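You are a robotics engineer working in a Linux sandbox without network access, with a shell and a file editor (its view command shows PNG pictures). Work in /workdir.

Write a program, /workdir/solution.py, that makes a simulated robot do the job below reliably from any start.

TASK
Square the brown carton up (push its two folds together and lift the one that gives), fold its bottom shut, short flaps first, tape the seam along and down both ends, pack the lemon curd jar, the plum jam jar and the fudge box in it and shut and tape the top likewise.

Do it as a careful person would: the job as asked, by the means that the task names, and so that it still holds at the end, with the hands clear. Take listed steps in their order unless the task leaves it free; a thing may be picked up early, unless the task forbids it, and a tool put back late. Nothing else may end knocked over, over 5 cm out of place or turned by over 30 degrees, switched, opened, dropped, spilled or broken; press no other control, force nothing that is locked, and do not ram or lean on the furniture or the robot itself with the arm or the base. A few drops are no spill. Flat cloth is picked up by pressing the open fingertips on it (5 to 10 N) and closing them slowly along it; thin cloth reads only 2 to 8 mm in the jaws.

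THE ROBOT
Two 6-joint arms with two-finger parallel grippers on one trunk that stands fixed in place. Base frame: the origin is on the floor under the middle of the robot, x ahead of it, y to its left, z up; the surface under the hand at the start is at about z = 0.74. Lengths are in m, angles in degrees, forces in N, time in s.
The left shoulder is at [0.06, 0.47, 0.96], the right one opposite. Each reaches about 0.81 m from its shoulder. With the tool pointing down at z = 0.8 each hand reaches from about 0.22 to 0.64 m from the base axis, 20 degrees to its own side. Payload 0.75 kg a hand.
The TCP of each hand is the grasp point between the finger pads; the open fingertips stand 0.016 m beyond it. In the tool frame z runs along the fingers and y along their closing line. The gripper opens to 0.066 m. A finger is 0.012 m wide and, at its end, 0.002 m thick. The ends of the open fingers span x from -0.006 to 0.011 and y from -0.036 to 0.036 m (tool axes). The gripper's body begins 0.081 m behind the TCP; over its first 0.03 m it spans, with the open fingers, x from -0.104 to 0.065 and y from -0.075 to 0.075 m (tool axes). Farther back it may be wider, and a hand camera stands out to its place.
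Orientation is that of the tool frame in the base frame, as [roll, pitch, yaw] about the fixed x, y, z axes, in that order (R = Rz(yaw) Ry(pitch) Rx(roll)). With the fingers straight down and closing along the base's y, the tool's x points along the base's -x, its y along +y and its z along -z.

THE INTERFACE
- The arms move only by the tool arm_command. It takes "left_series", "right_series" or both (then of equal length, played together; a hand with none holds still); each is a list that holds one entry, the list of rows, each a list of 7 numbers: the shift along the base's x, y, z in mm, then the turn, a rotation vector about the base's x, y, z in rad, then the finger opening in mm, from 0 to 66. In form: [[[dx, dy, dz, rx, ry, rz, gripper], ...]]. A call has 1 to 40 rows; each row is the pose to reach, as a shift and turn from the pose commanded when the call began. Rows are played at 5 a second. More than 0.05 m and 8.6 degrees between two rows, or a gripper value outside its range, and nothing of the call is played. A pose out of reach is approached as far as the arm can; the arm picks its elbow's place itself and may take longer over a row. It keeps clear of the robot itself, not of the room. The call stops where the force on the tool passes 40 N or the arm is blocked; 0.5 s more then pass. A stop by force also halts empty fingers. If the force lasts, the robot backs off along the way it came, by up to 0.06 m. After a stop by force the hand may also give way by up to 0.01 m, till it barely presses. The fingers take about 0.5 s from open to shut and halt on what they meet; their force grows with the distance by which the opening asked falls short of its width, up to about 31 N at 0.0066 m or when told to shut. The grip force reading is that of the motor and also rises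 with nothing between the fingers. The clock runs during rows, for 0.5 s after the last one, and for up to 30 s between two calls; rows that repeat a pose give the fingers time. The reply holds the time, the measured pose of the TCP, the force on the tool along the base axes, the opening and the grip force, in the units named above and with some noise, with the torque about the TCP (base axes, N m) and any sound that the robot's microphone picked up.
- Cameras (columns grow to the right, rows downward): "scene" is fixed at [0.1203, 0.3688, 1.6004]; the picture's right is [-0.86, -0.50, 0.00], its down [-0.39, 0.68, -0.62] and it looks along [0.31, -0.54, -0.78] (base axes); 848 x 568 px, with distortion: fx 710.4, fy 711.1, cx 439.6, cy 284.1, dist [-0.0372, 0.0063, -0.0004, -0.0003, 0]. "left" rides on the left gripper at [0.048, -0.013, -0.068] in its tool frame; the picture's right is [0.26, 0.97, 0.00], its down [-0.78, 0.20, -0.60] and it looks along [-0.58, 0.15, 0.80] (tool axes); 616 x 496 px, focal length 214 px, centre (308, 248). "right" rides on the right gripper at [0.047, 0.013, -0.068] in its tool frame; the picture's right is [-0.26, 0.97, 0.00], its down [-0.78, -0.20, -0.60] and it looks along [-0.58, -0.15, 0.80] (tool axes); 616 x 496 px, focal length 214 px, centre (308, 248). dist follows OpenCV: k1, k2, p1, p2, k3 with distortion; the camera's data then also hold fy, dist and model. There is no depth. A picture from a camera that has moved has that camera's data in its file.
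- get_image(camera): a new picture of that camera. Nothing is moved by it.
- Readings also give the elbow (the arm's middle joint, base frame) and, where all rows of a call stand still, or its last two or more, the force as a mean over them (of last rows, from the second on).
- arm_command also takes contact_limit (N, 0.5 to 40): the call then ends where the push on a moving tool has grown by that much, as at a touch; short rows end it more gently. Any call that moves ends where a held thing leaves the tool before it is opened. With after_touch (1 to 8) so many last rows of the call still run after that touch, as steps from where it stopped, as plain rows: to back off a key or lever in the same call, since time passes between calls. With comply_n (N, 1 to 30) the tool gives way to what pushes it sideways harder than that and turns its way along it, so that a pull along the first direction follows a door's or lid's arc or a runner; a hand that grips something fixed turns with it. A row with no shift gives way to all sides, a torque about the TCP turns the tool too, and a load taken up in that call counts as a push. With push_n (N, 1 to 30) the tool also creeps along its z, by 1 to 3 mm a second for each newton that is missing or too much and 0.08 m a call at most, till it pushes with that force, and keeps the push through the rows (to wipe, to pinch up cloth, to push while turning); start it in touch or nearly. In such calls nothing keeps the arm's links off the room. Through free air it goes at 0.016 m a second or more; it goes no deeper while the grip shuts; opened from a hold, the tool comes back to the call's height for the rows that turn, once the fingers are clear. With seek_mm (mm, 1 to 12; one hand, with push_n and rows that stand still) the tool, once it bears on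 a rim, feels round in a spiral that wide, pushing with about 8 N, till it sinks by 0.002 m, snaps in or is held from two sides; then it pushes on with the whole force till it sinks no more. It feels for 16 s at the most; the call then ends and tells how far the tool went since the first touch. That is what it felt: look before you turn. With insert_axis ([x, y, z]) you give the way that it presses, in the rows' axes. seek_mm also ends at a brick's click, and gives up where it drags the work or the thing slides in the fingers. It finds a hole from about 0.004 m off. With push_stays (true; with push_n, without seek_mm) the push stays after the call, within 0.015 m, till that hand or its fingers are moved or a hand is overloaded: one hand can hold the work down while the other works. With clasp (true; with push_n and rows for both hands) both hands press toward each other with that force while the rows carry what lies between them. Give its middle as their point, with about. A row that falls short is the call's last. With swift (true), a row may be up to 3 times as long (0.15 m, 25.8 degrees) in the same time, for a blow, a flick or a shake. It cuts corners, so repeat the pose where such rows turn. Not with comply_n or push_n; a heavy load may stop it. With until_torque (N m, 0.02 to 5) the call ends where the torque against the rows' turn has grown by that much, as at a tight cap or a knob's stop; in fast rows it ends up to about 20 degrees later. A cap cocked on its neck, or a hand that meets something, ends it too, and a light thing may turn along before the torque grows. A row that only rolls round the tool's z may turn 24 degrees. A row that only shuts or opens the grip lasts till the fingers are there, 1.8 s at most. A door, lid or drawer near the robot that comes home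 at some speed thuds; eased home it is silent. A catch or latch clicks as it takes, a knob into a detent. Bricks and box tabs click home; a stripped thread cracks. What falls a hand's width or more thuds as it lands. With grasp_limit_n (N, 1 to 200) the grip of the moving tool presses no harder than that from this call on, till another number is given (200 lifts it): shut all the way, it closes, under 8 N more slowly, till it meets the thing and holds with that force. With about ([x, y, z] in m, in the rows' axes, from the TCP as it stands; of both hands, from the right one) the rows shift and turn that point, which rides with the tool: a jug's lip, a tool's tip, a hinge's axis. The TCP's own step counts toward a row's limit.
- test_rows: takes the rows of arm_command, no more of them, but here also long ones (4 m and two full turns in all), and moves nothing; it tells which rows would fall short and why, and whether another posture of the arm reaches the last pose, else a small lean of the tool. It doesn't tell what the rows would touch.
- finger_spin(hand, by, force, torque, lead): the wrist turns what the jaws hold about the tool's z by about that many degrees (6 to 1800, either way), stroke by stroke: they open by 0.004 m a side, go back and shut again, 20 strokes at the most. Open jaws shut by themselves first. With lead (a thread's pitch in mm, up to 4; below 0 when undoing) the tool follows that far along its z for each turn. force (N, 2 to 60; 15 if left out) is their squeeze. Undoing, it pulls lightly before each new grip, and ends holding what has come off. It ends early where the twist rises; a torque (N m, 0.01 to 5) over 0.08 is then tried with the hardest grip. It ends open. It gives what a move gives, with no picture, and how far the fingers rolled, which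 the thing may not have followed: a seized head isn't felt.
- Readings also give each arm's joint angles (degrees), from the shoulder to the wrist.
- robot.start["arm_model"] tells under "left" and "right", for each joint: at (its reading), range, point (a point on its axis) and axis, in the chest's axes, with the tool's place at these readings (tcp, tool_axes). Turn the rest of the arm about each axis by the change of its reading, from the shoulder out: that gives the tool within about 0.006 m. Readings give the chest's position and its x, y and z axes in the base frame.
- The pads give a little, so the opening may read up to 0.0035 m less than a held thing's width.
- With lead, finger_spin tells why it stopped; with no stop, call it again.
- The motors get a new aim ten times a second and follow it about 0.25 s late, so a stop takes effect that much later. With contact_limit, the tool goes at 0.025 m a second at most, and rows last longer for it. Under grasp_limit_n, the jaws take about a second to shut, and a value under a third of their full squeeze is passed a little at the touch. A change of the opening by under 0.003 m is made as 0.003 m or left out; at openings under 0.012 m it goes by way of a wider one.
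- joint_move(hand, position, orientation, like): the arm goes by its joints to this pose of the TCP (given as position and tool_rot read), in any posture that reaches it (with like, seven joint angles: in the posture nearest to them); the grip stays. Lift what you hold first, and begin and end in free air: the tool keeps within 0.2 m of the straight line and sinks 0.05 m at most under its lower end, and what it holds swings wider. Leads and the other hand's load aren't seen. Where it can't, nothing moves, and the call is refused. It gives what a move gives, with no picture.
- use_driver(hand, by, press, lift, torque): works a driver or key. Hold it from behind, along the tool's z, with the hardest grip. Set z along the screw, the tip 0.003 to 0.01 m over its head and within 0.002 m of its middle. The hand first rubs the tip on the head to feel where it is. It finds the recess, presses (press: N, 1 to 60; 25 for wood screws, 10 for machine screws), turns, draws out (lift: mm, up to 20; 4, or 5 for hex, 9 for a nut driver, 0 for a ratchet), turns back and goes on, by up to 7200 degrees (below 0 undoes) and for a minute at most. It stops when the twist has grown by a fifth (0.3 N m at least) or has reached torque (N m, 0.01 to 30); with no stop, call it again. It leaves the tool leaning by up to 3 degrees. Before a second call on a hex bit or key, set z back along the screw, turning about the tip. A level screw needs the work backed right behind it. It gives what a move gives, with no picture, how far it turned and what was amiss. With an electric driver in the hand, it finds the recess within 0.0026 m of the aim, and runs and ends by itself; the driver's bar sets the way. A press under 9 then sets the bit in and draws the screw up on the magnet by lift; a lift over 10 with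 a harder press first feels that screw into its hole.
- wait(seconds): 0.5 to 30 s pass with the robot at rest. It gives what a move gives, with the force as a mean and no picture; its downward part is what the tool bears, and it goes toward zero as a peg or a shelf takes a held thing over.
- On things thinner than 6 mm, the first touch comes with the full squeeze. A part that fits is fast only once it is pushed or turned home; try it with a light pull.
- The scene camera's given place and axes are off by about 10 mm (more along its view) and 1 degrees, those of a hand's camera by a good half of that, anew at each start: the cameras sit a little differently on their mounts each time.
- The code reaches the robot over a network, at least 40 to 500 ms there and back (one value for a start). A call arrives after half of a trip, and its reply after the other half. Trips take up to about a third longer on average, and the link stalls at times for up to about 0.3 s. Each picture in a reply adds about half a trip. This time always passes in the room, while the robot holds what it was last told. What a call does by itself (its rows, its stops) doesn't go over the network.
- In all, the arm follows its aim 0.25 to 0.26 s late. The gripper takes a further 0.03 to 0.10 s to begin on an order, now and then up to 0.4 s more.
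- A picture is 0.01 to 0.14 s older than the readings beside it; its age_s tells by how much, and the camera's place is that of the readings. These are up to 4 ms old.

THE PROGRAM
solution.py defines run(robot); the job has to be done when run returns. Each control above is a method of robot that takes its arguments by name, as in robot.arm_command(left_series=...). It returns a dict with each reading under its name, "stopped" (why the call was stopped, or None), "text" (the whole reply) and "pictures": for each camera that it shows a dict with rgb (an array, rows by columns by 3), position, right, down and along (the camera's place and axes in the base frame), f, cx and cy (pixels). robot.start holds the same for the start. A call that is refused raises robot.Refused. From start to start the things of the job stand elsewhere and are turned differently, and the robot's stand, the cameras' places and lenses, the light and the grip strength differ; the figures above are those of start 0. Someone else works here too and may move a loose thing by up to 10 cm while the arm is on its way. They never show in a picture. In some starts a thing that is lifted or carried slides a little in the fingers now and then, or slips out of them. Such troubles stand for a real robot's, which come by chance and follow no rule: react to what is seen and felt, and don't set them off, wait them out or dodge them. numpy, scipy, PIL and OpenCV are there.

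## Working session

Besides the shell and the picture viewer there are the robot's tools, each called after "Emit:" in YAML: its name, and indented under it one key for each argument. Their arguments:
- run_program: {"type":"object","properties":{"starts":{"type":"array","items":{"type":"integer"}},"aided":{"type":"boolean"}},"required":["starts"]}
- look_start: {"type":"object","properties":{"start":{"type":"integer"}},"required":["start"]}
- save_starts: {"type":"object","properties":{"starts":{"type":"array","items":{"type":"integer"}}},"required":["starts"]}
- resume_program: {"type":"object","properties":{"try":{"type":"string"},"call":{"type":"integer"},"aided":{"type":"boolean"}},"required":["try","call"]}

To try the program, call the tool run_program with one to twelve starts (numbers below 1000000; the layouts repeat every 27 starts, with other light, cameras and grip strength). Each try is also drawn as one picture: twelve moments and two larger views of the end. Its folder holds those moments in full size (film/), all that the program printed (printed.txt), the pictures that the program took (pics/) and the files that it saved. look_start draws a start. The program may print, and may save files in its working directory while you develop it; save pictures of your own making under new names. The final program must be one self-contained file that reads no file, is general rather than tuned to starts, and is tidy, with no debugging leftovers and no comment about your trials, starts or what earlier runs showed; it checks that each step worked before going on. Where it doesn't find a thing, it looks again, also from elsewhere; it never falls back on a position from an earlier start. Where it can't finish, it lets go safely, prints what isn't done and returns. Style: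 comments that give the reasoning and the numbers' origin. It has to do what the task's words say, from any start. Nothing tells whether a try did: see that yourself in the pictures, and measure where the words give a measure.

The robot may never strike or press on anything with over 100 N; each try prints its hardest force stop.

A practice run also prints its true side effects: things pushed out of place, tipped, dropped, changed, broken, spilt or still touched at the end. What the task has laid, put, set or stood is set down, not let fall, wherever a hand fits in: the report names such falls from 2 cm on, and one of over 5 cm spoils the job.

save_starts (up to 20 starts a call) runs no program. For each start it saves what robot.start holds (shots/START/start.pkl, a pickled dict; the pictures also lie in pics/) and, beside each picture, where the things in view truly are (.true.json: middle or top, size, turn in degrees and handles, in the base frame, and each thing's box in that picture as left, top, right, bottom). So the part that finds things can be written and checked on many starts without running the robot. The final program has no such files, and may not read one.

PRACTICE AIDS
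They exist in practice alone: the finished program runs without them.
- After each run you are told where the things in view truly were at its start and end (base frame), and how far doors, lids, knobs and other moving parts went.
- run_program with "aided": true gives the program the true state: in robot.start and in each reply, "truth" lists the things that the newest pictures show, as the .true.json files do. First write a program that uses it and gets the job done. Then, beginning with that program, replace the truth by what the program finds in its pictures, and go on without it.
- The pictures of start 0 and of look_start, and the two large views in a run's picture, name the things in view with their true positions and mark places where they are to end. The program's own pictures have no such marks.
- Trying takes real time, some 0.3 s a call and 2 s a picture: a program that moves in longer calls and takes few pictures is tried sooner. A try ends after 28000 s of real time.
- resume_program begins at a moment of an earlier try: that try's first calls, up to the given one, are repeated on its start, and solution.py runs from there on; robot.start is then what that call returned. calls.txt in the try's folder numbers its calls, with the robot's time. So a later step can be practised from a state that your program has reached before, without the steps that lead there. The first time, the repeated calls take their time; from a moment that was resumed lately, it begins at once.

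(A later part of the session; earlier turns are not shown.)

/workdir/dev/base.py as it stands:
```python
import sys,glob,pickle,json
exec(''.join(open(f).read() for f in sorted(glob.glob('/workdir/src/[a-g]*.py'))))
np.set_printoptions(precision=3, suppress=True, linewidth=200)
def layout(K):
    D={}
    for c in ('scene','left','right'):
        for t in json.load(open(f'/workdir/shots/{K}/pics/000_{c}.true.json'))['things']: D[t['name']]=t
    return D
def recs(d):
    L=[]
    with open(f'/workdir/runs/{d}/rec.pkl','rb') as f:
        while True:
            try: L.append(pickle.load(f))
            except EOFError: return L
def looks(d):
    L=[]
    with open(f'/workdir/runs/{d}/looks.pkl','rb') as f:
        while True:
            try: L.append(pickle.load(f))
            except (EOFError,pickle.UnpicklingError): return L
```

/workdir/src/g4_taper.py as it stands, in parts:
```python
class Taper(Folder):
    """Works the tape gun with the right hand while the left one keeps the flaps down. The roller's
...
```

```bash
cd /workdir && ls src dev && wc -l src/*.py && cat src/g4_taper.py
```

```text
dev:
b.sh
base.py
c1.py
c10.py
c11.py
c2.py
c3.py
c4.py
c5.py
c6.py
c7.py
c8.py
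c9.py
calls.py
dry.py
dry_patch.py
e1.py
e10.py
e11.py
e12.py
e2.py
e3.py
e4.py
e5.py
e6.py
e7.py
e7_straddle.py
e8.py
e9.py
f1.py
fitk.py
g1.py
harness.py
last.sh
lib0.py
lk.py
lm.py
mk.sh
mock.py
mockr.py
mont.py
off.py
old_job.py
plan.py
r.sh
see.sh
spy.py
t.sh
top.py
tp.py
tr
trace.py
truth_eyes.py
tt.py
vis.py
viz.py
zoom.py

src:
a_head.py
b_arms.py
c_things.py
d_fit.py
e_shapes.py
f_eyes.py
g1_goods.py
g2_former.py
g3_folder.py
g4_taper.py
g5_job.py
   85 src/a_head.py
  259 src/b_arms.py
   86 src/c_things.py
  208 src/d_fit.py
   99 src/e_shapes.py
  245 src/f_eyes.py
  224 src/g1_goods.py
  228 src/g2_former.py
  136 src/g3_folder.py
  248 src/g4_taper.py
   94 src/g5_job.py
 1912 total


class Taper(Folder):
    """Works the tape gun with the right hand while the left one keeps the flaps down. The roller's
    place is given along the seam, from its middle, and by its height above the carton's top."""

    WALL = (LENGTH + CARD) / 2 + ROLLER_RADIUS    # how far along the roller is on an end wall
    home = None    # where the gun lay
    top = lead = lean = 0

    @staticmethod
    def gun_pose(gun, lean, skew):
        axes = about(Z, gun.yaw + skew)
        return gun.centre + gun.axes @ GUN_GRIP, axes @ frame(X * sind(lean) - Z * cosd(lean), -Y)

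    def gun_way(self, gun):
        """How far the tool leans toward the roller, and is turned off the handle's line.

        Lifted, the gun's weight turns it in the pads until it hangs 47 degrees from the fingers.
        So they lean as near to that as the wrist and the camera's mount (40 degrees) allow.
        """
        def score(way):
            pose = self.gun_pose(gun, *way)
            return min(self.arms.comfort("right", pose, raised(pose, 0.04)), 12) + way[0] / 10 - abs(way[1]) / 3
        return max(itertools.product(range(10, 41, 5), (0, -5, 5, -10, 10)), key=score)

    def over_gun(self, pose, height):
        """A pose above the gun, with the wrist on the same side of straight as for the grip."""
        def tipped(angle):
            return pose[0] + height * Z, about(-pose[1][:, 1], angle) @ pose[1]
        return tipped(max(range(0, 31, 5), key=lambda a: min(self.arms.comfort("right", tipped(a)), 12) - a / 100))

    def fetch_gun(self):
        """Takes the gun by the front of its handle."""
        arms, eyes = self.arms, self.eyes
        arms.swing(right=(*self.over_gun(self.gun_pose(eyes.gun, *self.gun_way(eyes.gun)), 0.15), 56))
        way = self.gun_way(eyes.gun_on_table())
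        arms.swing(right=raised(self.gun_pose(eyes.gun, *way), 0.04))
        pose = self.gun_pose(eyes.gun_on_table(), *way)
        arms.settle(right=raised(pose, 0.035))
        arms.shift(0.08, right=-0.035 * Z)
        arms.settle(1, right=pose)
        # A light grip lets the gun turn all the way now, rather than later on the carton.
        arms.grip("right", 15)
        if not self.has_gun:
            raise Trouble("the fingers missed the gun's handle")
        # Laid down, the gun comes to rest up to 0.02 m off; that is not let add up.
        if not self.home or np.linalg.norm(eyes.gun.centre - self.home.centre) > 0.035:
            self.home = eyes.gun
        arms.go(0.1, right=raised(pose, 0.04))
        arms.swing(right=self.over_gun(pose, 0.14))
        arms.grip("right")
        arms.swing(right=self.over_gun(pose, 0.28))
        hanging = about(Y, -47) @ np.diag([1, -1, -1])
        eyes.gun_grip = hanging @ -GUN_GRIP + 0.01 * X, hanging
        eyes.gun_in_hand()

    def return_gun(self):
        """Lays the gun down where it was: the roller first, then the handle."""
        arms, eyes = self.arms, self.eyes
        pose = self.gun_pose(self.home, *self.gun_way(self.home))
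        arms.error["right"] = 0 * Z, np.eye(3)
        arms.swing(right=swung("right", arms.aim("right"), yaw_of(pose[0] - shoulder("right"))))
        arms.swing(right=self.over_gun(pose, 0.28))
        arms.swing(right=raised(pose, 0.04))
        arms.set_down("right", 0.04)
        arms.release("right", 50)
        eyes.gun = self.home
        arms.shift(0.1, right=0.046 * Z)
        arms.swing(right=self.over_gun(pose, 0.15))
        eyes.gun_on_table()

    def rolling(self, along, height, lean, push=0.0, press=0.0, aside=0.0):
        """The pose that has the roller's axis at a place in the seam's plane and the handle
        leaning toward the robot, with the gun's weight and a force at the roller made up for."""
        box, (offset, turn) = self.eyes.carton, self.eyes.gun_grip
        roller = level(box.centre, self.top + height) + along * box.u + aside * box.n
        ahead = box.u * sind(lean) - Z * cosd(lean)
        axes = np.column_stack([ahead, np.cross(-box.n, ahead), -box.n])
        centre = roller - axes @ ROLLER
        R = axes @ turn.T
        p, force = centre - R @ offset, push * box.u - press * Z
        moment = np.cross(roller - p, force) + np.cross(centre - p, GUN_WEIGHT * Z)
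        R = from_vector(box.n * (moment @ box.n) / PAD_STIFFNESS) @ R
        return loaded("right", p, R, force + GUN_WEIGHT * Z, moment)

    def roller(self):
        """Where the roller's axis is: along the seam, aside of it and above it."""
        box, (offset, turn), (p, R) = self.eyes.carton, self.eyes.gun_grip, self.arms.pose("right")
        return box.axes.T @ (p + R @ (offset + turn @ ROLLER) - level(box.centre, self.top))

    def roll(self, along, height, lean, push=0.0, press=0.0):
        """One step. The joints' friction leaves the roller up to 0.008 m off, now this way and now
        that; only what it strays aside beyond half of that is steered against."""
        self.lean = lean
        self.arms.go(0.04, right=self.rolling(along, height, lean, push, press, self.lead))
        aside = self.roller()[1]
        self.lead = np.clip(self.lead - 0.6 * (aside - np.clip(aside, -0.002, 0.002)), -0.01, 0.01)
        return self.roller()

    def hold_seam(self):
        """Brings the left fingertips onto the seam, from wherever they are."""
        arms = self.arms
        if np.linalg.norm(arms.pose("left")[0] - self.on_seam(self.top, 0, 0)[0]) > 0.03:
            arms.rise(self.top + 0.07, ["left"])
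            arms.swing(left=self.on_seam(self.top, 0.06, 0))
        arms.go(0.08, left=self.on_seam(self.top))

    def bring_gun(self):
        """Brings the roller before the left camera, to see where it truly is."""
        arms, eyes = self.arms, self.eyes
        eyes.box(eyes.carton.state, "left")
        # The gun is turned to its work out on the right, where it meets nothing.
        beside = self.rolling(0.06, 0.05, 10, aside=-0.12)
        arms.swing(right=swung("right", beside, -10))
        arms.swing(right=beside)
        eyes.gun_in_hand()
        self.lead, self.lean = 0, 10
        arms.go(0.1, right=self.rolling(0.04, 0.05, 10))
        for height in (0.03, 0.022, 0.016):
            self.roll(0.025, height, 10)
            miss = eyes.roller()
            if miss is not None:
                return arms.correct("right", miss)
        raise Trouble("the gun's roller is not to be seen")

    def start_strip(self):
        """Up the far wall and onto the top, as far as the left hand allows. Tape is laid from
        about 3 N on; the forces here have room for what the joints' friction takes of them."""
        self.roll(self.WALL + 0.02, 0.03, 10)
        self.roll(self.WALL + 0.016, -0.058, 10)
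        self.roll(self.WALL, -0.058, 10, -2)
        self.arms.sounds.clear()
        for height in (-0.05, -0.03, -0.012):
            wall = self.roll(self.WALL, height, 10, -5)[0]
        if "rip" not in self.arms.sounds:
            raise Trouble("the tape does not take on the far wall")
        # Pushed on like that, the roller would leap 0.04 m along the top. So the push is taken
        # off as soon as the wall gives way, and the roller is lifted round the edge.
        for height in np.arange(-0.004, 0.03, 0.004):
            along, _, reached = self.roll(self.WALL, height, 10, -5)
            if reached > (0 if along < wall - 0.003 else ROLLER_RADIUS):
                break
        for height in height + np.arange(0.008, 0.035, 0.005):
            if self.roll(self.WALL - 0.006, height, 10, -1.5)[2] > ROLLER_RADIUS + 0.003:
                break
        for along in np.arange(0.092, 0.06, -0.006):
            if self.roll(along, height, 10)[0] < 0.094:
                break
        for along, lean in ((along - 0.004, 12), (0.065, 18), (0.04, 25)):
            if self.roll(along, ROLLER_RADIUS, lean, 0, 7)[2] < 0.003:
                raise Trouble("the roller has not come onto the carton's top")

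    def finish_strip(self):
        """On along the seam and down the near wall, where the tape is cut."""
        arms, top = self.arms, self.top
        # The tape now holds the flaps, so the left hand can get off the seam.
        arms.go(0.08, left=[self.on_seam(top, 0.02, 0), self.across(top, 0.02, 0.02, 28),
                            self.across(top, 0.02, 0, 28, press=14)])
        # Leaning by 54 degrees, the gun's side plate clears the edge till the roller is 0.06 m down.
        for along, lean in ((0.01, 32), (-0.02, 38), (-0.05, 44), (-0.075, 49), (-0.09, 52)):
            rolled = self.roll(along, ROLLER_RADIUS, lean, 0, 7)[2]
        if all(self.roll(along, ROLLER_RADIUS, 54, 0, 5.5)[2] > rolled - 0.004
               for along in np.arange(-0.105, -0.15, -0.006)):
            raise Trouble("the roller does not come to the carton's near edge")
        # It drops off the edge, and has to be well below that before it is pushed onto the wall.
        for height in np.arange(-0.02, -0.05, -0.007):
            reached = self.roll(-self.WALL - 0.006, height, 54)[2]
            if reached < -0.008:
                break
        for height in np.linspace(height - 0.004, height - reached - 0.05, 4):
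            if self.roll(-self.WALL, height, 54, 5)[0] > 0.04 - self.WALL:
                raise Trouble("the roller has missed the near wall")
        # Tipping the gun toward the wall brings the blade onto the tape.
        arms.sounds.clear()
        for lean in (42, 36, 30, 24):
            self.roll(-self.WALL, height + 0.012, lean, 3)
            if "snap" in arms.sounds:
                break

    def lift_gun(self):
        """Takes the roller off the carton, from wherever it is, and out to the right."""
        arms = self.arms
        along, aside, height = self.roller()
        if aside > -0.08:
            if height < 0.005 and abs(along) > 0.08:
                along = np.sign(along) * (self.WALL + 0.04)
                arms.go(0.08, right=self.rolling(along, height, self.lean))
            arms.go(0.08, right=self.rolling(along, 0.08, self.lean))
            arms.go(0.12, right=self.rolling(np.clip(along, -0.05, 0.06), 0.12, min(self.lean, 30), aside=-0.2))

    @property
    def has_gun(self):
        return self.arms.holding["right"] and 15 < self.arms.width("right") < 28

    def put_gun_away(self):
        """Also after a trouble: the gun may be anywhere on its way, or out of the fingers."""
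        arms = self.arms
        if self.has_gun and arms.pose("right")[0][2] > 0.83:
            self.lift_gun()
            self.return_gun()
        elif self.has_gun:
            arms.set_down("right", arms.pose("right")[0][2] - GUN_HEIGHT)
        arms.error["right"] = 0 * Z, np.eye(3)
        arms.release("right", 56)
        arms.rise(0.9, ["right"])

    def lay_strip(self):
        """One strip: up the far wall, along the seam and down the near wall. The left hand stays
        on the flaps through any trouble, since they would spring open."""
        for tries_left in range(4, -1, -1):
            try:
                self.hold_seam()
                if not self.has_gun:
                    self.fetch_gun()
                self.bring_gun()
                self.start_strip()
                self.finish_strip()
                break
            except Trouble as trouble:
                if not tries_left:
                    raise
                print("Once more, since", trouble)
                self.put_gun_away()
                self.eyes.look_for_gun()
        self.lift_gun()
        self.arms.go(left=[self.across(self.top, 0.02, 0.04, 28), self.across(self.top, -0.05, 0.13, 30)])
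        self.return_gun()

    def strip_whole(self):
        """Looks at the carton from both ends: is there tape all along the seam and down them?"""
        arms, eyes, box = self.arms, self.eyes, self.eyes.carton
        over = level(box.centre, self.top + 0.08)
        arms.swing(left=(over - 0.18 * box.u, slanted(box.u, 75, False), 66),
                   right=(over + 0.2 * box.u - 0.1 * box.n, frame(box.n - 1.2 * box.u - Z, -box.n - 0.8 * box.u), 66))
        eyes.box(box.state, "left", "right", steady=False)
        return eyes.strip(self.top).min() > 0.3

    def tape(self, top):
        """Lays a strip, and up to two more over it while it is not seen to be whole."""
        self.top = top + 0.002
        for _ in range(3):
            self.lay_strip()
            if self.strip_whole():
                return True
            self.arms.rise(1.04)
            self.eyes.look_for_gun()
        return False
```

```bash
cd /workdir && cat src/g5_job.py && cat dev/dry_patch.py && cat dev/dry.py && cat dev/b.sh
```

```text
class Job:
    """Takes the step that the carton's state calls for, until it is packed and taped. After a
    trouble it lets go, looks over the table, and goes on from the state that it then sees."""

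    def __init__(self, robot):
        self.arms = arms = Arms(robot)
        self.eyes = eyes = Eyes(arms)
        self.packer, self.former, self.taper = Packer(arms, eyes), Former(arms, eyes), Taper(arms, eyes)
        self.openings = itertools.cycle((11, 9, 14))    # a blank that stays flat is pushed higher or lower
        self.taped = {}    # for each seam that has been taped, whether its strip was seen to be whole

    def open_carton(self):
        self.packer.clear_goods()
        self.former.slide_flat()
        self.former.square_up(next(self.openings))

    def close_bottom(self):
        self.former.turn_to_work_place()
        self.taper.shut_bottom()

    def tape_bottom(self):
        if "bottom" not in self.taped:
            self.taped["bottom"] = self.taper.tape(BOTTOM_UP)
        self.former.stand_on_end()

    def pack_and_close(self):
        for name in PACKING:
            if not self.eyes.goods[name].packed:
                self.packer.pack(name)
        self.taper.shut_top()

    def tape_top(self):
        self.taped["top"] = self.taper.tape(UPRIGHT)

    def steps(self):
        """For each state of the carton, in their order: the next step and what it is for."""
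        former, taper = self.former, self.taper
        return {"flat": (self.open_carton, "square the carton up"),
                "lying": (former.stand_bottom_up, "shut its bottom"),
                "bottom up": (taper.crease_bottom, "shut its bottom"),
                "creased": (self.close_bottom, "shut its bottom"),
                "bottom ajar": (taper.shut_bottom, "shut its bottom"),
                "bottom shut": (self.tape_bottom, "tape its bottom and turn it over"),
                "on end": (former.stand_upright, "pack it"),
                "upright": (taper.spread_long_flaps, "pack it"),
                "spread": (self.pack_and_close, "pack it"),
                "half shut": (taper.shut_top, "shut its top"),
                "shut": (self.tape_top, "tape its top")}

    def let_go(self):
        """Sets down what the hands hold, and draws them back and up."""
        arms = self.arms
        self.packer.put_back()
        if self.taper.has_gun:
            self.taper.put_gun_away()
        for hand in SIDE:
            if arms.holding[hand]:
                arms.release(hand)
        arms.shift(0.08, **{hand: -0.04 * arms.aim(hand)[1][:, 2] for hand in SIDE if arms.aim(hand)[0][2] < CLEAR})
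        arms.rise(CLEAR + 0.04)

    def work(self):
        eyes, state = self.eyes, "flat"
        for troubles in range(10):
            try:
                if troubles:
                    self.let_go()
                if eyes.surveyed:
                    eyes.look_over(sorted({state, eyes.carton.state}))
                else:
                    eyes.survey()
                while "top" not in self.taped:
                    state = eyes.carton.state
                    self.steps()[state][0]()
                break
            except Trouble as trouble:
                print("Trouble:", trouble)
        with contextlib.suppress(Trouble):
            self.let_go()
            self.arms.swing(**REST)
        self.report(state)

    def report(self, state):
        if "top" not in self.taped:
            rest = itertools.dropwhile(lambda step: step[0] != state, self.steps().items())
            print("Not done:", ", ".join(dict.fromkeys(aim for _, (_, aim) in rest)))
        for seam, whole in self.taped.items():
            print(f"The {seam} is taped" + ("." if whole else ", but its strip is not seen to be whole."))


def run(robot):
    Job(robot).work()
import re as _re
_src=open('/workdir/src/g2_former.py').read().replace('< span - 0.006','< span + 1').replace('abs(span() - half) > 0.01','False').replace('half = span()','pass').replace('> left[2] + 0.00','> left[2] + 9.00')
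exec(compile(_src,'former','exec'))
_mg=Packer.move_good
def _mg2(s,hand,name,pose,there):
    g=s.eyes.goods[name]; off=np.linalg.norm(level(pose[0]-g.centre))
    if off>0.005 or 'v' in os.environ.get('DRY',''): print(f'<{K} {hand} {name} off {off:.3f} tilt {np.degrees(np.arccos(-pose[1][2,2])):.0f} to {there.centre[:2]}>')
    _mg(s,hand,name,pose,there)
import os
Packer.move_good=_mg2
_dr=Former.drag
def _dr2(s,spots,goal):
    print(''.join(h[0] for h in spots),end=' '); _dr(s,spots,goal)
Former.drag=_dr2
# dry.py layouts... : kinematic dry run with a perfect robot and blind eyes
exec(open('/workdir/dev/base.py').read())
import inspect,collections
class Mock:
    class Refused(Exception): pass
    def __init__(s,K):
        s.start=pickle.load(open(f'/workdir/shots/{K}/start.pkl','rb')); s.r={k:v for k,v in s.start.items() if k!='pictures'}; s.t=0; s.n=0; s.worst={}; s.q={}
    def arm_command(s,**kw):
        st=[f for f in inspect.stack(0) if isinstance(f.frame.f_locals.get('self'),(Worker,Job,Eyes))]; where='<'.join(f'{f.function}:{f.lineno}' for f in st[:2]); s.r=dict(s.r); s.n+=1
        for h in SIDE:
            if h+'_series' not in kw: continue
            p0=np.array(s.r[h+'_position']); R0=Rotation.from_euler('xyz',s.r[h+'_tool_rot'],degrees=True).as_matrix(); rows=np.array(kw[h+'_series'][0]); pp,Rp=p0,R0
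            for row in rows:
                p,R=p0+row[:3]/1000,from_vector(row[3:6])@R0
                assert np.linalg.norm(p-pp)<0.0501 and np.linalg.norm(to_vector(R@Rp.T))<0.1501 and 0<=row[6]<=66,where
                pp,Rp=p,R; m=J.arms.comfort(h,(p,R))
                if m<5:
                    try: q=inverse(h,p,R)[JOINTS]; kind=['stretch','straight','q1','q2','q4','q5','q6','q7'][np.argmin([(0.605-np.linalg.norm(p-HAND*R[:,2]-shoulder(h)))/0.002,q[4]-8,*np.minimum(q-LOW,HIGH-q)])]
                    except Trouble: kind='far'
                    k=h[0]+' '+where+' '+kind; s.worst[k]=round(min(m,s.worst.get(k,99)))
            w=row[6]
            if w==0 and 'grasp_limit_n' in kw: w=next((1000*J.eyes.goods[f.frame.f_locals['name']].width if f.function=='pick' else 21 for f in st if f.function in('pick','fetch_gun')),3); s.q[h]=w
            elif w==0: w=s.q.get(h,0)
            else: s.q[h]=0
            s.r[h+'_position']=p; s.r[h+'_tool_rot']=Rotation.from_matrix(R).as_euler('xyz',degrees=True); s.r[h+'_gripper_width']=w/1000
        s.t+=len(rows)/5+0.7; s.r.update(text='heard: snap, rip',stopped=None,time=s.t); return s.r
    def wait(s,**kw): return s.r
    def get_image(s,camera): return {'pictures':{camera:None}}
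class Blind(Eyes):
    def survey(s):
        s.look_from(LOOKOUTS,0*Z)
        D=layout(K)
        for n,t in zip(PACKING,('fudge box','lemon curd jar','plum jam jar')): s.goods[n]=Good(D[t]['centre'],D[t]['yaw'],D[t]['size'])
        t=D.get('red tape gun',{'centre':[0.5,-0.6,0.769],'yaw':0}); s.gun=Thing(t['centre'],t['yaw'])
        t=D['brown carton inside']; s.carton=Carton(level(np.array(t['top'])+0.042*heading(t['yaw']+90)+0.075*heading(t['yaw'])),t['yaw'])
    def box(s,state,*h,steady=True):
        if not steady and (len(h)==2 or int(K)%2): s.carton.move_to(s.carton.centre,-90)
        s.carton.state=state; s.carton.flaps=STATES[state][2]; s.carton.angle=STATES[state][1]; return s.carton
    def good(s,name,*a): return s.goods[name]
    def gun_on_table(s): return s.gun
    def gun_in_hand(s): pass
    def roller(s): return 0*Z
    def strip(s,*a): return np.ones(3)
    def tape_on(s,*a): return 1
    def look_over(s,*a): raise SystemExit
    def look_for_gun(s): s.look_from(LOOKOUTS[::2],next(s.shifts),['right'])
Eyes=Blind
_T0=Trouble
exec(open('/workdir/dev/dry_patch.py').read())
ALL=collections.defaultdict(list)
for K in (range(27) if sys.argv[1]=='all' else sys.argv[1:]):
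    rob=Mock(K); J=Job(rob)
    try: J.work()
    except BaseException as e:
        import traceback; print(K,'FAILED',traceback.format_exc()[-160:] if not isinstance(e,SystemExit) else '')
    for k,v in rob.worst.items(): ALL[k].append((K,v))
    print(K,round(rob.t),end='; ')
print()
for k,v in ALL.items(): print(k,v if len(v)<6 else (len(v),min(x[1] for x in v)))
#!/bin/bash
# b.sh "trace names" [try call] : practice build
cd /workdir
( cat src/[a-g]*.py dev/spy.py; echo "TRACE=set('$1'.split())"; [ -f dev/extra.py ] && cat dev/extra.py; if [ -n "$2" ]; then echo "RESUME=('$2',$3)"; else echo "RESUME=None"; fi; cat dev/harness.py ) > solution.py
python3 -m py_compile solution.py
```

```bash
cd /workdir && cat >> dev/dry_patch.py <<'EOF'
_roll=Taper.roll
def _roll2(s,along,height,lean,push=0.0,press=0.0):
    _roll(s,along,height,lean,push,press); s.lead=0
    return np.array([along,0,height-(0.01 if along<-0.115 and press else 0)])
Taper.roll=_roll2
EOF
time python3 dev/dry.py all 2>&1 | tail -40 | cut -c1-1500
```

```text
9 353; lr Trouble: the left hand cannot reach [ 0.55 -0.1   1.  ]
10 FAILED 
10 378; r Trouble: the left hand cannot reach [ 0.55 -0.1   1.  ]
11 FAILED 
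11 391; r Trouble: the left hand cannot reach [ 0.55 -0.1   1.  ]
12 FAILED 
12 356; r Trouble: the left hand cannot reach [ 0.55 -0.1   1.  ]
13 FAILED 
13 383; r lr Trouble: the left hand cannot reach [ 0.55 -0.1   1.  ]
14 FAILED 
14 400; r Trouble: the left hand cannot reach [ 0.55 -0.1   1.  ]
15 FAILED 
15 386; r Trouble: the left hand cannot reach [ 0.55 -0.1   1.  ]
16 FAILED 
16 409; r Trouble: the left hand cannot reach [ 0.55 -0.1   1.  ]
17 FAILED 
17 353; lr Trouble: the left hand cannot reach [ 0.55 -0.1   1.  ]
18 FAILED 
18 390; r Trouble: the left hand cannot reach [ 0.55 -0.1   1.  ]
19 FAILED 
19 352; r Trouble: the left hand cannot reach [ 0.55 -0.1   1.  ]
20 FAILED 
20 356; r Trouble: the left hand cannot reach [ 0.55 -0.1   1.  ]
21 FAILED 
21 380; r Trouble: the left hand cannot reach [ 0.55 -0.1   1.  ]
22 FAILED 
22 379; lr Trouble: the left hand cannot reach [ 0.55 -0.1   1.  ]
23 FAILED 
23 383; r Trouble: the left hand cannot reach [ 0.55 -0.1   1.  ]
24 FAILED 
24 351; r Trouble: the left hand cannot reach [ 0.55 -0.1   1.  ]
25 FAILED 
25 324; <26 left fudge box off 0.015 tilt 40 to [0.33  0.108]>
lr Trouble: the left hand cannot reach [ 0.55 -0.1   1.  ]
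26 FAILED 
26 402; 
r pick:1090<move_good:1128 q2 [(8, 4)]
r pick:1092<move_good:1128 q2 [(8, 4)]
l pick:1090<move_good:1128 q2 [(26, 5)]
l pick:1092<move_good:1128 q2 [(26, 5)]
real	0m48.374s
user	0m47.856s
sys	0m0.283s
```

```bash
cd /workdir && cat src/a_head.py src/b_arms.py src/c_things.py
```

```text
"""Square up a flat carton, tape its bottom, pack three goods, and tape its top.

The order of work:
  1. The goods wait on the free table beyond the tape gun, so that both hands have room.
  2. The flat carton is slid to where both arms reach its folds, and squared up.
  3. It is stood bottom up; the bottom is shut, short flaps first, and taped.
  4. It is turned over and packed; the top is shut and taped, and the gun is put back.

Lengths are in m, angles in degrees, forces in N and finger openings in mm. A pose is
(position, rotation matrix). For the carton, u runs along its length and n = Z x u.
"""
import contextlib
import copy
import itertools
import re

import cv2
import numpy as np
from numpy.lib.stride_tricks import sliding_window_view
from scipy.spatial.transform import Rotation

X, Y, Z = np.eye(3)
TABLE = 0.74
SIDE = {"left": 1, "right": -1}


class Trouble(Exception):
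    """A step did not work out. Whoever catches this looks again and retries, or gives up."""


# ---------------------------------------------------------------- geometry

def cosd(angle):
    return np.cos(np.radians(angle))


def sind(angle):
    return np.sin(np.radians(angle))


def unit(v):
    return np.asarray(v, float) / np.linalg.norm(v)


def heading(yaw):
    return np.array([cosd(yaw), sind(yaw), 0.0])


def yaw_of(v):
    return np.degrees(np.arctan2(v[1], v[0]))


def wrap(angle, period=360):
    return (angle + period / 2) % period - period / 2


def level(p, z=0.0):
    return np.array([p[0], p[1], z])


def from_vector(v):
    return cv2.Rodrigues(np.array(v, float))[0]


def to_vector(R):
    return Rotation.from_matrix(R).as_rotvec()


def about(axis, angle):
    return from_vector(unit(axis) * np.radians(angle))


def frame(z, y):
    """The tool's rotation with the fingers along z and closing as near to y as they can."""
    z = unit(z)
    y = unit(y - z * (y @ z))
    return np.column_stack([np.cross(y, z), y, z])


def slanted(ahead, dip, camera_up):
    """Fingers side by side that point along `ahead` and dip below it by an angle."""
    z = ahead * cosd(dip) - Z * sind(dip)
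    return frame(z, np.cross(ahead, Z) * (1 if camera_up else -1))


# ---------------------------------------------------------------- the arms

# The links, from robot.start["arm_model"]. The third joint does not exist on these arms.
UPPER_ARM, FOREARM, HAND = np.array([0.06, 0, 0.3]), 0.3, 0.1997
JOINTS = [0, 1, 3, 4, 5, 6]
LOW, HIGH = np.array([[-175, -104, 2, -175, -105, -175], [175, 70, 178, 175, 126, 175]])
# Joint stiffness in N m/rad, from how far the readings trail the command under known loads.
STIFFNESS = np.array([68, 140, 250, 40, 55, 5.0])
# Points on the fingertips' ends, in tool axes: their middle, their rubber pad, and their edge
# on the side away from the camera, which is slippery.
TIP, PAD, EDGE = np.array([[0.0025, 0, 0.016], [0, 0, 0.016], [-0.006, 0, 0.016]])
# The pads' ends grip card only while the fingers lean between -12 and 20 degrees off its normal.
GRIPPING = 6


def shoulder(hand):
    return np.array([0.06, 0.47 * SIDE[hand], 0.96])


def forward(hand, q):
    mirror = -SIDE[hand]
    waist = about(Z, mirror * q[0])
    forearm = waist @ about(Y, q[1] + q[3])
    R = forearm @ about(Z, mirror * q[4]) @ about(Y, q[5]) @ about(Z, mirror * q[6])
    elbow = shoulder(hand) + waist @ about(Y, q[1]) @ UPPER_ARM
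    return elbow + FOREARM * forearm[:, 2] + HAND * R[:, 2], R


def inverse(hand, p, R):
    """The joint angles for a pose, with the elbow up and the wrist bent forward."""
    w = p - HAND * R[:, 2] - shoulder(hand)
    upper = np.linalg.norm(UPPER_ARM)
    bend = (w @ w - upper ** 2 - FOREARM ** 2) / (2 * upper * FOREARM)
    if abs(bend) > 1:
        raise Trouble(f"the {hand} hand cannot reach {np.round(p, 2)}")
    elbow, offset = np.degrees(np.arccos(bend)), yaw_of(UPPER_ARM[[2, 0]])
    lift = (yaw_of([w[2], np.hypot(w[0], w[1])]) - offset
            - yaw_of([upper + FOREARM * bend, FOREARM * sind(elbow)]))
    W = (about(Z, yaw_of(w)) @ about(Y, lift + elbow + offset)).T @ R
    mirror = -SIDE[hand]
    return np.array([mirror * yaw_of(w), lift, 0, elbow + offset, mirror * yaw_of(W[:, 2]),
                     np.degrees(np.arccos(np.clip(W[2, 2], -1, 1))),
                     mirror * yaw_of([-W[2, 0], W[2, 1]])])


def jacobian(hand, p, R):
    """The shift and turn of the tool for a degree of each joint."""
    q = inverse(hand, p, R)
    nudged = [forward(hand, q + 0.01 * np.eye(7)[joint]) for joint in JOINTS]
    return np.array([np.r_[p1 - p, to_vector(R1 @ R.T)] for p1, R1 in nudged]).T / 0.01


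def loaded(hand, p, R, force, moment=(0, 0, 0)):
    """The pose to command so that the soft joints push with this force when the tool is at p."""
    q, torque = inverse(hand, p, R), np.degrees(np.r_[force, moment] @ jacobian(hand, p, R))
    q[JOINTS] += np.degrees(torque / STIFFNESS)
    return forward(hand, q)


def touching(hand, point, R, tip, force=(0, 0, 0)):
    """The pose that puts a point of the fingers on `point`, pushing with a force."""
    return loaded(hand, point - R @ tip, R, np.array(force, float))


def raised(pose, height):
    return pose[0] + height * Z, pose[1]


def swung(hand, pose, yaw):
    """The pose turned with the arm's waist, until the arm points at this yaw."""
    turn = about(Z, yaw - yaw_of(pose[0] - HAND * pose[1][:, 2] - shoulder(hand)))
    return shoulder(hand) + turn @ (pose[0] - shoulder(hand)), turn @ pose[1]


def drawn_in(hand, pose):
    """The pose, moved level toward the shoulder if that is needed to have it within easy reach."""
    wrist = pose[0] - HAND * pose[1][:, 2] - shoulder(hand)
    excess = np.linalg.norm(wrist[:2]) - np.sqrt(0.59 ** 2 - wrist[2] ** 2)
    return pose[0] - max(0, excess) * unit(level(wrist)), pose[1]


def together(steps):
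    """A list of {hand: pose} as {hand: list of poses}."""
    return {hand: [step[hand] for step in steps] for hand in steps[0]}


class Arms:
    """Moves the hands to poses in the room.

    The hands truly lie some millimetres and degrees from where they are read. Most of that is
    a constant offset of each joint, which the pictures reveal bit by bit; `error` is the rest,
    as last seen or felt. Every command makes up for both.
    """

    def __init__(self, robot):
        self.robot = robot
        self.reading = robot.start
        self.command = {hand: self.read(hand) for hand in SIDE}
        self.opening = {hand: min(66, self.width(hand)) for hand in SIDE}
        self.offsets = {hand: np.zeros(7) for hand in SIDE}
        self.error = {hand: (np.zeros(3), np.eye(3)) for hand in SIDE}
        self.holding = dict.fromkeys(SIDE, 0)    # the force that each hand was told to grip with
        self.sounds = []

    def read(self, hand):
        angles = self.reading[hand + "_tool_rot"]
        return (np.array(self.reading[hand + "_position"], float),
                Rotation.from_euler("xyz", angles, degrees=True).as_matrix())

    def width(self, hand):
        return 1000 * self.reading[hand + "_gripper_width"]

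    def by_offsets(self, hand, pose):
        return forward(hand, inverse(hand, *pose) + self.offsets[hand])

    def in_room(self, hand, pose):
        (shift, turn), (p, R) = self.error[hand], self.by_offsets(hand, pose)
        return p + shift, turn @ R

    def as_read(self, hand, pose):
        shift, turn = self.error[hand]
        return forward(hand, inverse(hand, pose[0] - shift, turn.T @ pose[1]) - self.offsets[hand])

    def comfort(self, hand, *poses):
        """The least margin of these poses, up to 30: in degrees from the joints' limits and from
        the straight wrist, where the arm stalls, and in steps of 2 mm from the arm's full stretch
        (0.606 m from shoulder to wrist). A margin of 10 is enough to work with."""
        margins = [30]
        for p, R, *_ in poses:
            margins.append((0.605 - np.linalg.norm(p - HAND * R[:, 2] - shoulder(hand))) / 0.002)
            if margins[-1] > 0:
                q = (inverse(hand, p, R) - self.offsets[hand])[JOINTS]
                margins += [q[4] - 8, *np.minimum(q - LOW, HIGH - q)]
        return min(margins)

    def correct(self, hand, miss):
        """Takes note that the hand truly is this far from where it was reckoned to be."""
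        shift, turn = self.error[hand]
        self.error[hand] = shift + miss, turn

    def pose(self, hand):
        """Where the hand has got to."""
        return self.in_room(hand, self.read(hand))

    def point(self, hand, tip):
        """Where a point of the hand, given in tool axes, has got to."""
        p, R = self.pose(hand)
        return p + R @ tip

    def aim(self, hand):
        """Where the hand was last told to go."""
        return self.in_room(hand, self.command[hand])

    def go(self, speed=0.2, turn=40, hold=0, **ways):
        """Moves the named hands in straight lines through poses, which may have the finger
        opening as a third entry. `hold` repeats the last row, to give the fingers time."""
        ways = {hand: way if isinstance(way, list) else [way] for hand, way in ways.items()}
        rows = {hand: [(*self.command[hand], self.opening[hand])] for hand in ways}
        for i in range(max(map(len, ways.values()))):
            legs = {}
            for hand, way in ways.items():
                goal, (p0, R0, opening) = way[min(i, len(way) - 1)], rows[hand][-1]
                p1, R1 = self.as_read(hand, goal)
                legs[hand] = p0, R0, p1 - p0, to_vector(R1 @ R0.T), (*goal, opening)[2]
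            seconds = max(max(np.linalg.norm(leg[2]) / speed,
                              np.degrees(np.linalg.norm(leg[3])) / turn) for leg in legs.values())
            count = max(1, int(np.ceil(5 * seconds - 1e-6)))
            for hand, (p0, R0, shift, spin, opening) in legs.items():
                rows[hand] += [(p0 + f * shift, from_vector(f * spin) @ R0, opening)
                               for f in np.arange(1, count + 1) / count]
        rows = {hand: way[1:] + way[-1:] * hold for hand, way in rows.items()}
        for first in range(0, max(map(len, rows.values())), 40):
            self.play({hand: way[first:first + 40] for hand, way in rows.items()})

    def play(self, rows, **series):
        for hand, way in rows.items():
            p0, R0 = self.command[hand]
            series[hand + "_series"] = [[np.r_[1000 * (p - p0), to_vector(R @ R0.T), opening].tolist()
                                         for p, R, opening in way]]
        try:
            self.reading = self.robot.arm_command(**series)
        except self.robot.Refused as refusal:
            raise Trouble(f"a move was refused: {refusal}")
        for hand, way in rows.items():
            self.command[hand], self.opening[hand] = way[-1][:2], way[-1][2]
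        text = self.reading["text"]
        for line in text.splitlines():
            if line.startswith("heard:"):
                self.sounds += line[6:].replace(",", " ").split()
        stop = self.reading["stopped"]
        if stop or "out of reach" in text:
            # The robot then takes the measured poses as the commanded ones.
            self.command = {hand: self.read(hand) for hand in SIDE}
            if not stop or "left the tool" not in stop or any(self.holding.values()):
                raise Trouble(stop or "a pose was out of reach")
            # Only a flap has got away from between the fingers, as it should.
            done = int(re.search(r"row (\d+)", stop)[1])
            self.play({hand: way[done:] or way[-1:] for hand, way in rows.items()})

    def swing(self, **goals):
        """Moves through free air joint by joint, which keeps clear of the straight wrist and
        of the joints' limits. The tool never dips below the lower end of its way."""
        ends = {hand: (inverse(hand, *self.aim(hand)), inverse(hand, *goal[:2]))
                for hand, goal in goals.items()}
        count = int(max(np.abs(q1 - q0).max() for q0, q1 in ends.values()) / 12) + 1
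        ways = {}
        for hand, (q0, q1) in ends.items():
            floor = min(self.aim(hand)[0][2], goals[hand][0][2])
            poses = [forward(hand, q0 + (q1 - q0) * (i + 1) / count) for i in range(count)]
            ways[hand] = [(level(p, max(p[2], floor)), R, *goals[hand][2:]) for p, R in poses]
        self.go(speed=0.245, turn=42.5, **ways)

    def settle(self, rounds=2, **goals):
        """Takes out what friction and weight leave between the command and the hand."""
        for _ in range(rounds):
            miss = {hand: goal[0] - self.pose(hand)[0] for hand, goal in goals.items()}
            if max(np.linalg.norm(m) for m in miss.values()) < 0.002:
                break
            self.go(speed=0.05, **{hand: (self.aim(hand)[0] + miss[hand], *goal[1:])
                                   for hand, goal in goals.items()})

    def shift(self, speed=0.15, **shifts):
        if shifts:
            self.go(speed, **{hand: (self.aim(hand)[0] + shift, self.aim(hand)[1])
                              for hand, shift in shifts.items()})

    def rise(self, height, hands=SIDE):
        """Lifts the hands that are below this height up to it: straight, as far as they reach."""
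        ways = {}
        for hand in hands:
            p, R = self.aim(hand)
            if p[2] < height - 0.005:
                ways[hand] = [drawn_in(hand, (level(p, z), R)) for z in np.linspace(p[2], height, 4)[1:]]
        if ways:
            self.go(0.15, **ways)

    def set_down(self, hand, height):
        """Lowers what a hand holds by about this height, until the hand no longer follows. Then it
        takes the press off, or the fingers would strike the table as they open."""
        self.shift(0.05, **{hand: (0.004 - height) * Z})
        for _ in range(4):
            before = self.pose(hand)[0][2]
            self.shift(0.04, **{hand: -0.006 * Z})
            if before - self.pose(hand)[0][2] < 0.003:
                break
        self.go(0.05, **{hand: (level(self.aim(hand)[0], self.pose(hand)[0][2]), self.aim(hand)[1])})

    def grip(self, hand, force=200):
        """Shuts the fingers, with no more than this force."""
        self.play({hand: [(*self.command[hand], 0)] * 3}, grasp_limit_n=force)
        self.holding[hand] = force

    def release(self, hand, opening=66):
        force, self.holding[hand] = self.holding[hand], 0
        self.play({hand: [(*self.command[hand], opening)] * 3})
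        if 0 < force < 200:    # the limit is lifted only once the fingers are off the thing
            self.play({hand: [(*self.command[hand], opening)]}, grasp_limit_n=200)


# ---------------------------------------------------------------- the things

# The carton, from hinge to hinge, and the height of its upper long hinges when it stands on its
# top flaps or on its taped bottom. The short flaps hinge one thickness of card lower.
LENGTH, WIDTH, WALL, FLAP, CARD = 0.21, 0.15, 0.096, 0.076, 0.0035
SLOTS = 0.001, 0.006    # how much narrower than their walls the long and the short flaps are
BOTTOM_UP, UPRIGHT = 0.9125, 0.837
SHORT_MOMENT, LONG_MOMENT = 0.14, 0.22    # N m to fold a flap, from the wrists' readings
# Each good's place in the carton for the TCP, along and across, and how far the tool is tipped.
PACKING = {"fudge box": (-0.046, 0, 26), "first jar": (-0.006, 0.034, 0), "second jar": (-0.006, -0.034, 0)}
JAR, FUDGE, GUN_HEIGHT = (0.053, 0.053, 0.064), (0.09, 0.05, 0.035), TABLE + 0.029
FUDGE_GRIP = 10    # N: the card box bears about 25 N, less than the fingers' full squeeze
# The gun's axes: x from handle to roller, z up as it lies on the table, from its middle.
GUN_GRIP, ROLLER = np.array([-0.05, -0.0174, -0.004]), np.array([0.141, -0.05, 0])
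ROLL, ROLLER_RADIUS, TAPE = (0.0305, 0.009), 0.0125, 0.048
GUN_WEIGHT, PAD_STIFFNESS = 5, 14    # N, and N m/rad with which the pads resist its twisting


class Thing:
    """A rigid thing: where its middle is and how it is turned."""

    def __init__(self, centre, axes, size=(0, 0, 0)):
        self.size = np.array(size, float)
        self.move_to(centre, axes)

    def move_to(self, centre, axes):
        """`axes` is a rotation matrix, or the yaw of a thing that is level."""
        self.centre = np.array(centre, float)
        self.axes = about(Z, axes) if np.isscalar(axes) else axes
        self.yaw = yaw_of(self.axes[:, 0])
        self.u, self.n = heading(self.yaw), heading(self.yaw + 90)
        self.values = *self.centre[:2], self.yaw

    def turn_from(self, other):
        return wrap(self.yaw - other.yaw)

    def toward(self, goal, share):
        """The thing part of the way to a goal."""
        return Thing(self.centre + share * (goal.centre - self.centre), self.yaw + share * goal.turn_from(self))

    def carry(self, before, pose):
        """Where a pose goes when it rides along from the thing `before` to this one."""
        turn = self.axes @ before.axes.T
        return self.centre + turn @ (pose[0] - before.centre), turn @ pose[1]


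class Good(Thing):
    @property
    def round(self):
        return self.size[0] == self.size[1]

    @property
    def width(self):
        return self.size[1]

    @property
    def top(self):
        return self.centre[2] + self.size[2] / 2

    @property
    def packed(self):
        return self.top - self.size[2] > TABLE + CARD

    def closing_yaws(self):
        return range(0, 360, 15) if self.round else (self.yaw + 90, self.yaw - 90)

    def turn_from(self, other):
        return 0 if self.round else wrap(self.yaw - other.yaw, 180)


class Carton(Thing):
    """Its centre is on the table, under the middle of its four walls."""

    state, angle, flaps = "flat", 2, (0, 0, 0, 0)

    def expect(self, state, centre, yaw):
        """Takes note of what a step should have done; the next look tells whether it did."""
        self.state = state
        self.move_to(centre, yaw)

    def distance(self, place):
        """How far a place on the table is from the flat blank."""
        local = self.axes.T @ (level(place) - level(self.centre))
        return np.linalg.norm(np.maximum(np.abs(local) - ((LENGTH + WIDTH) / 2, WALL / 2 + FLAP, 0), 0))
```

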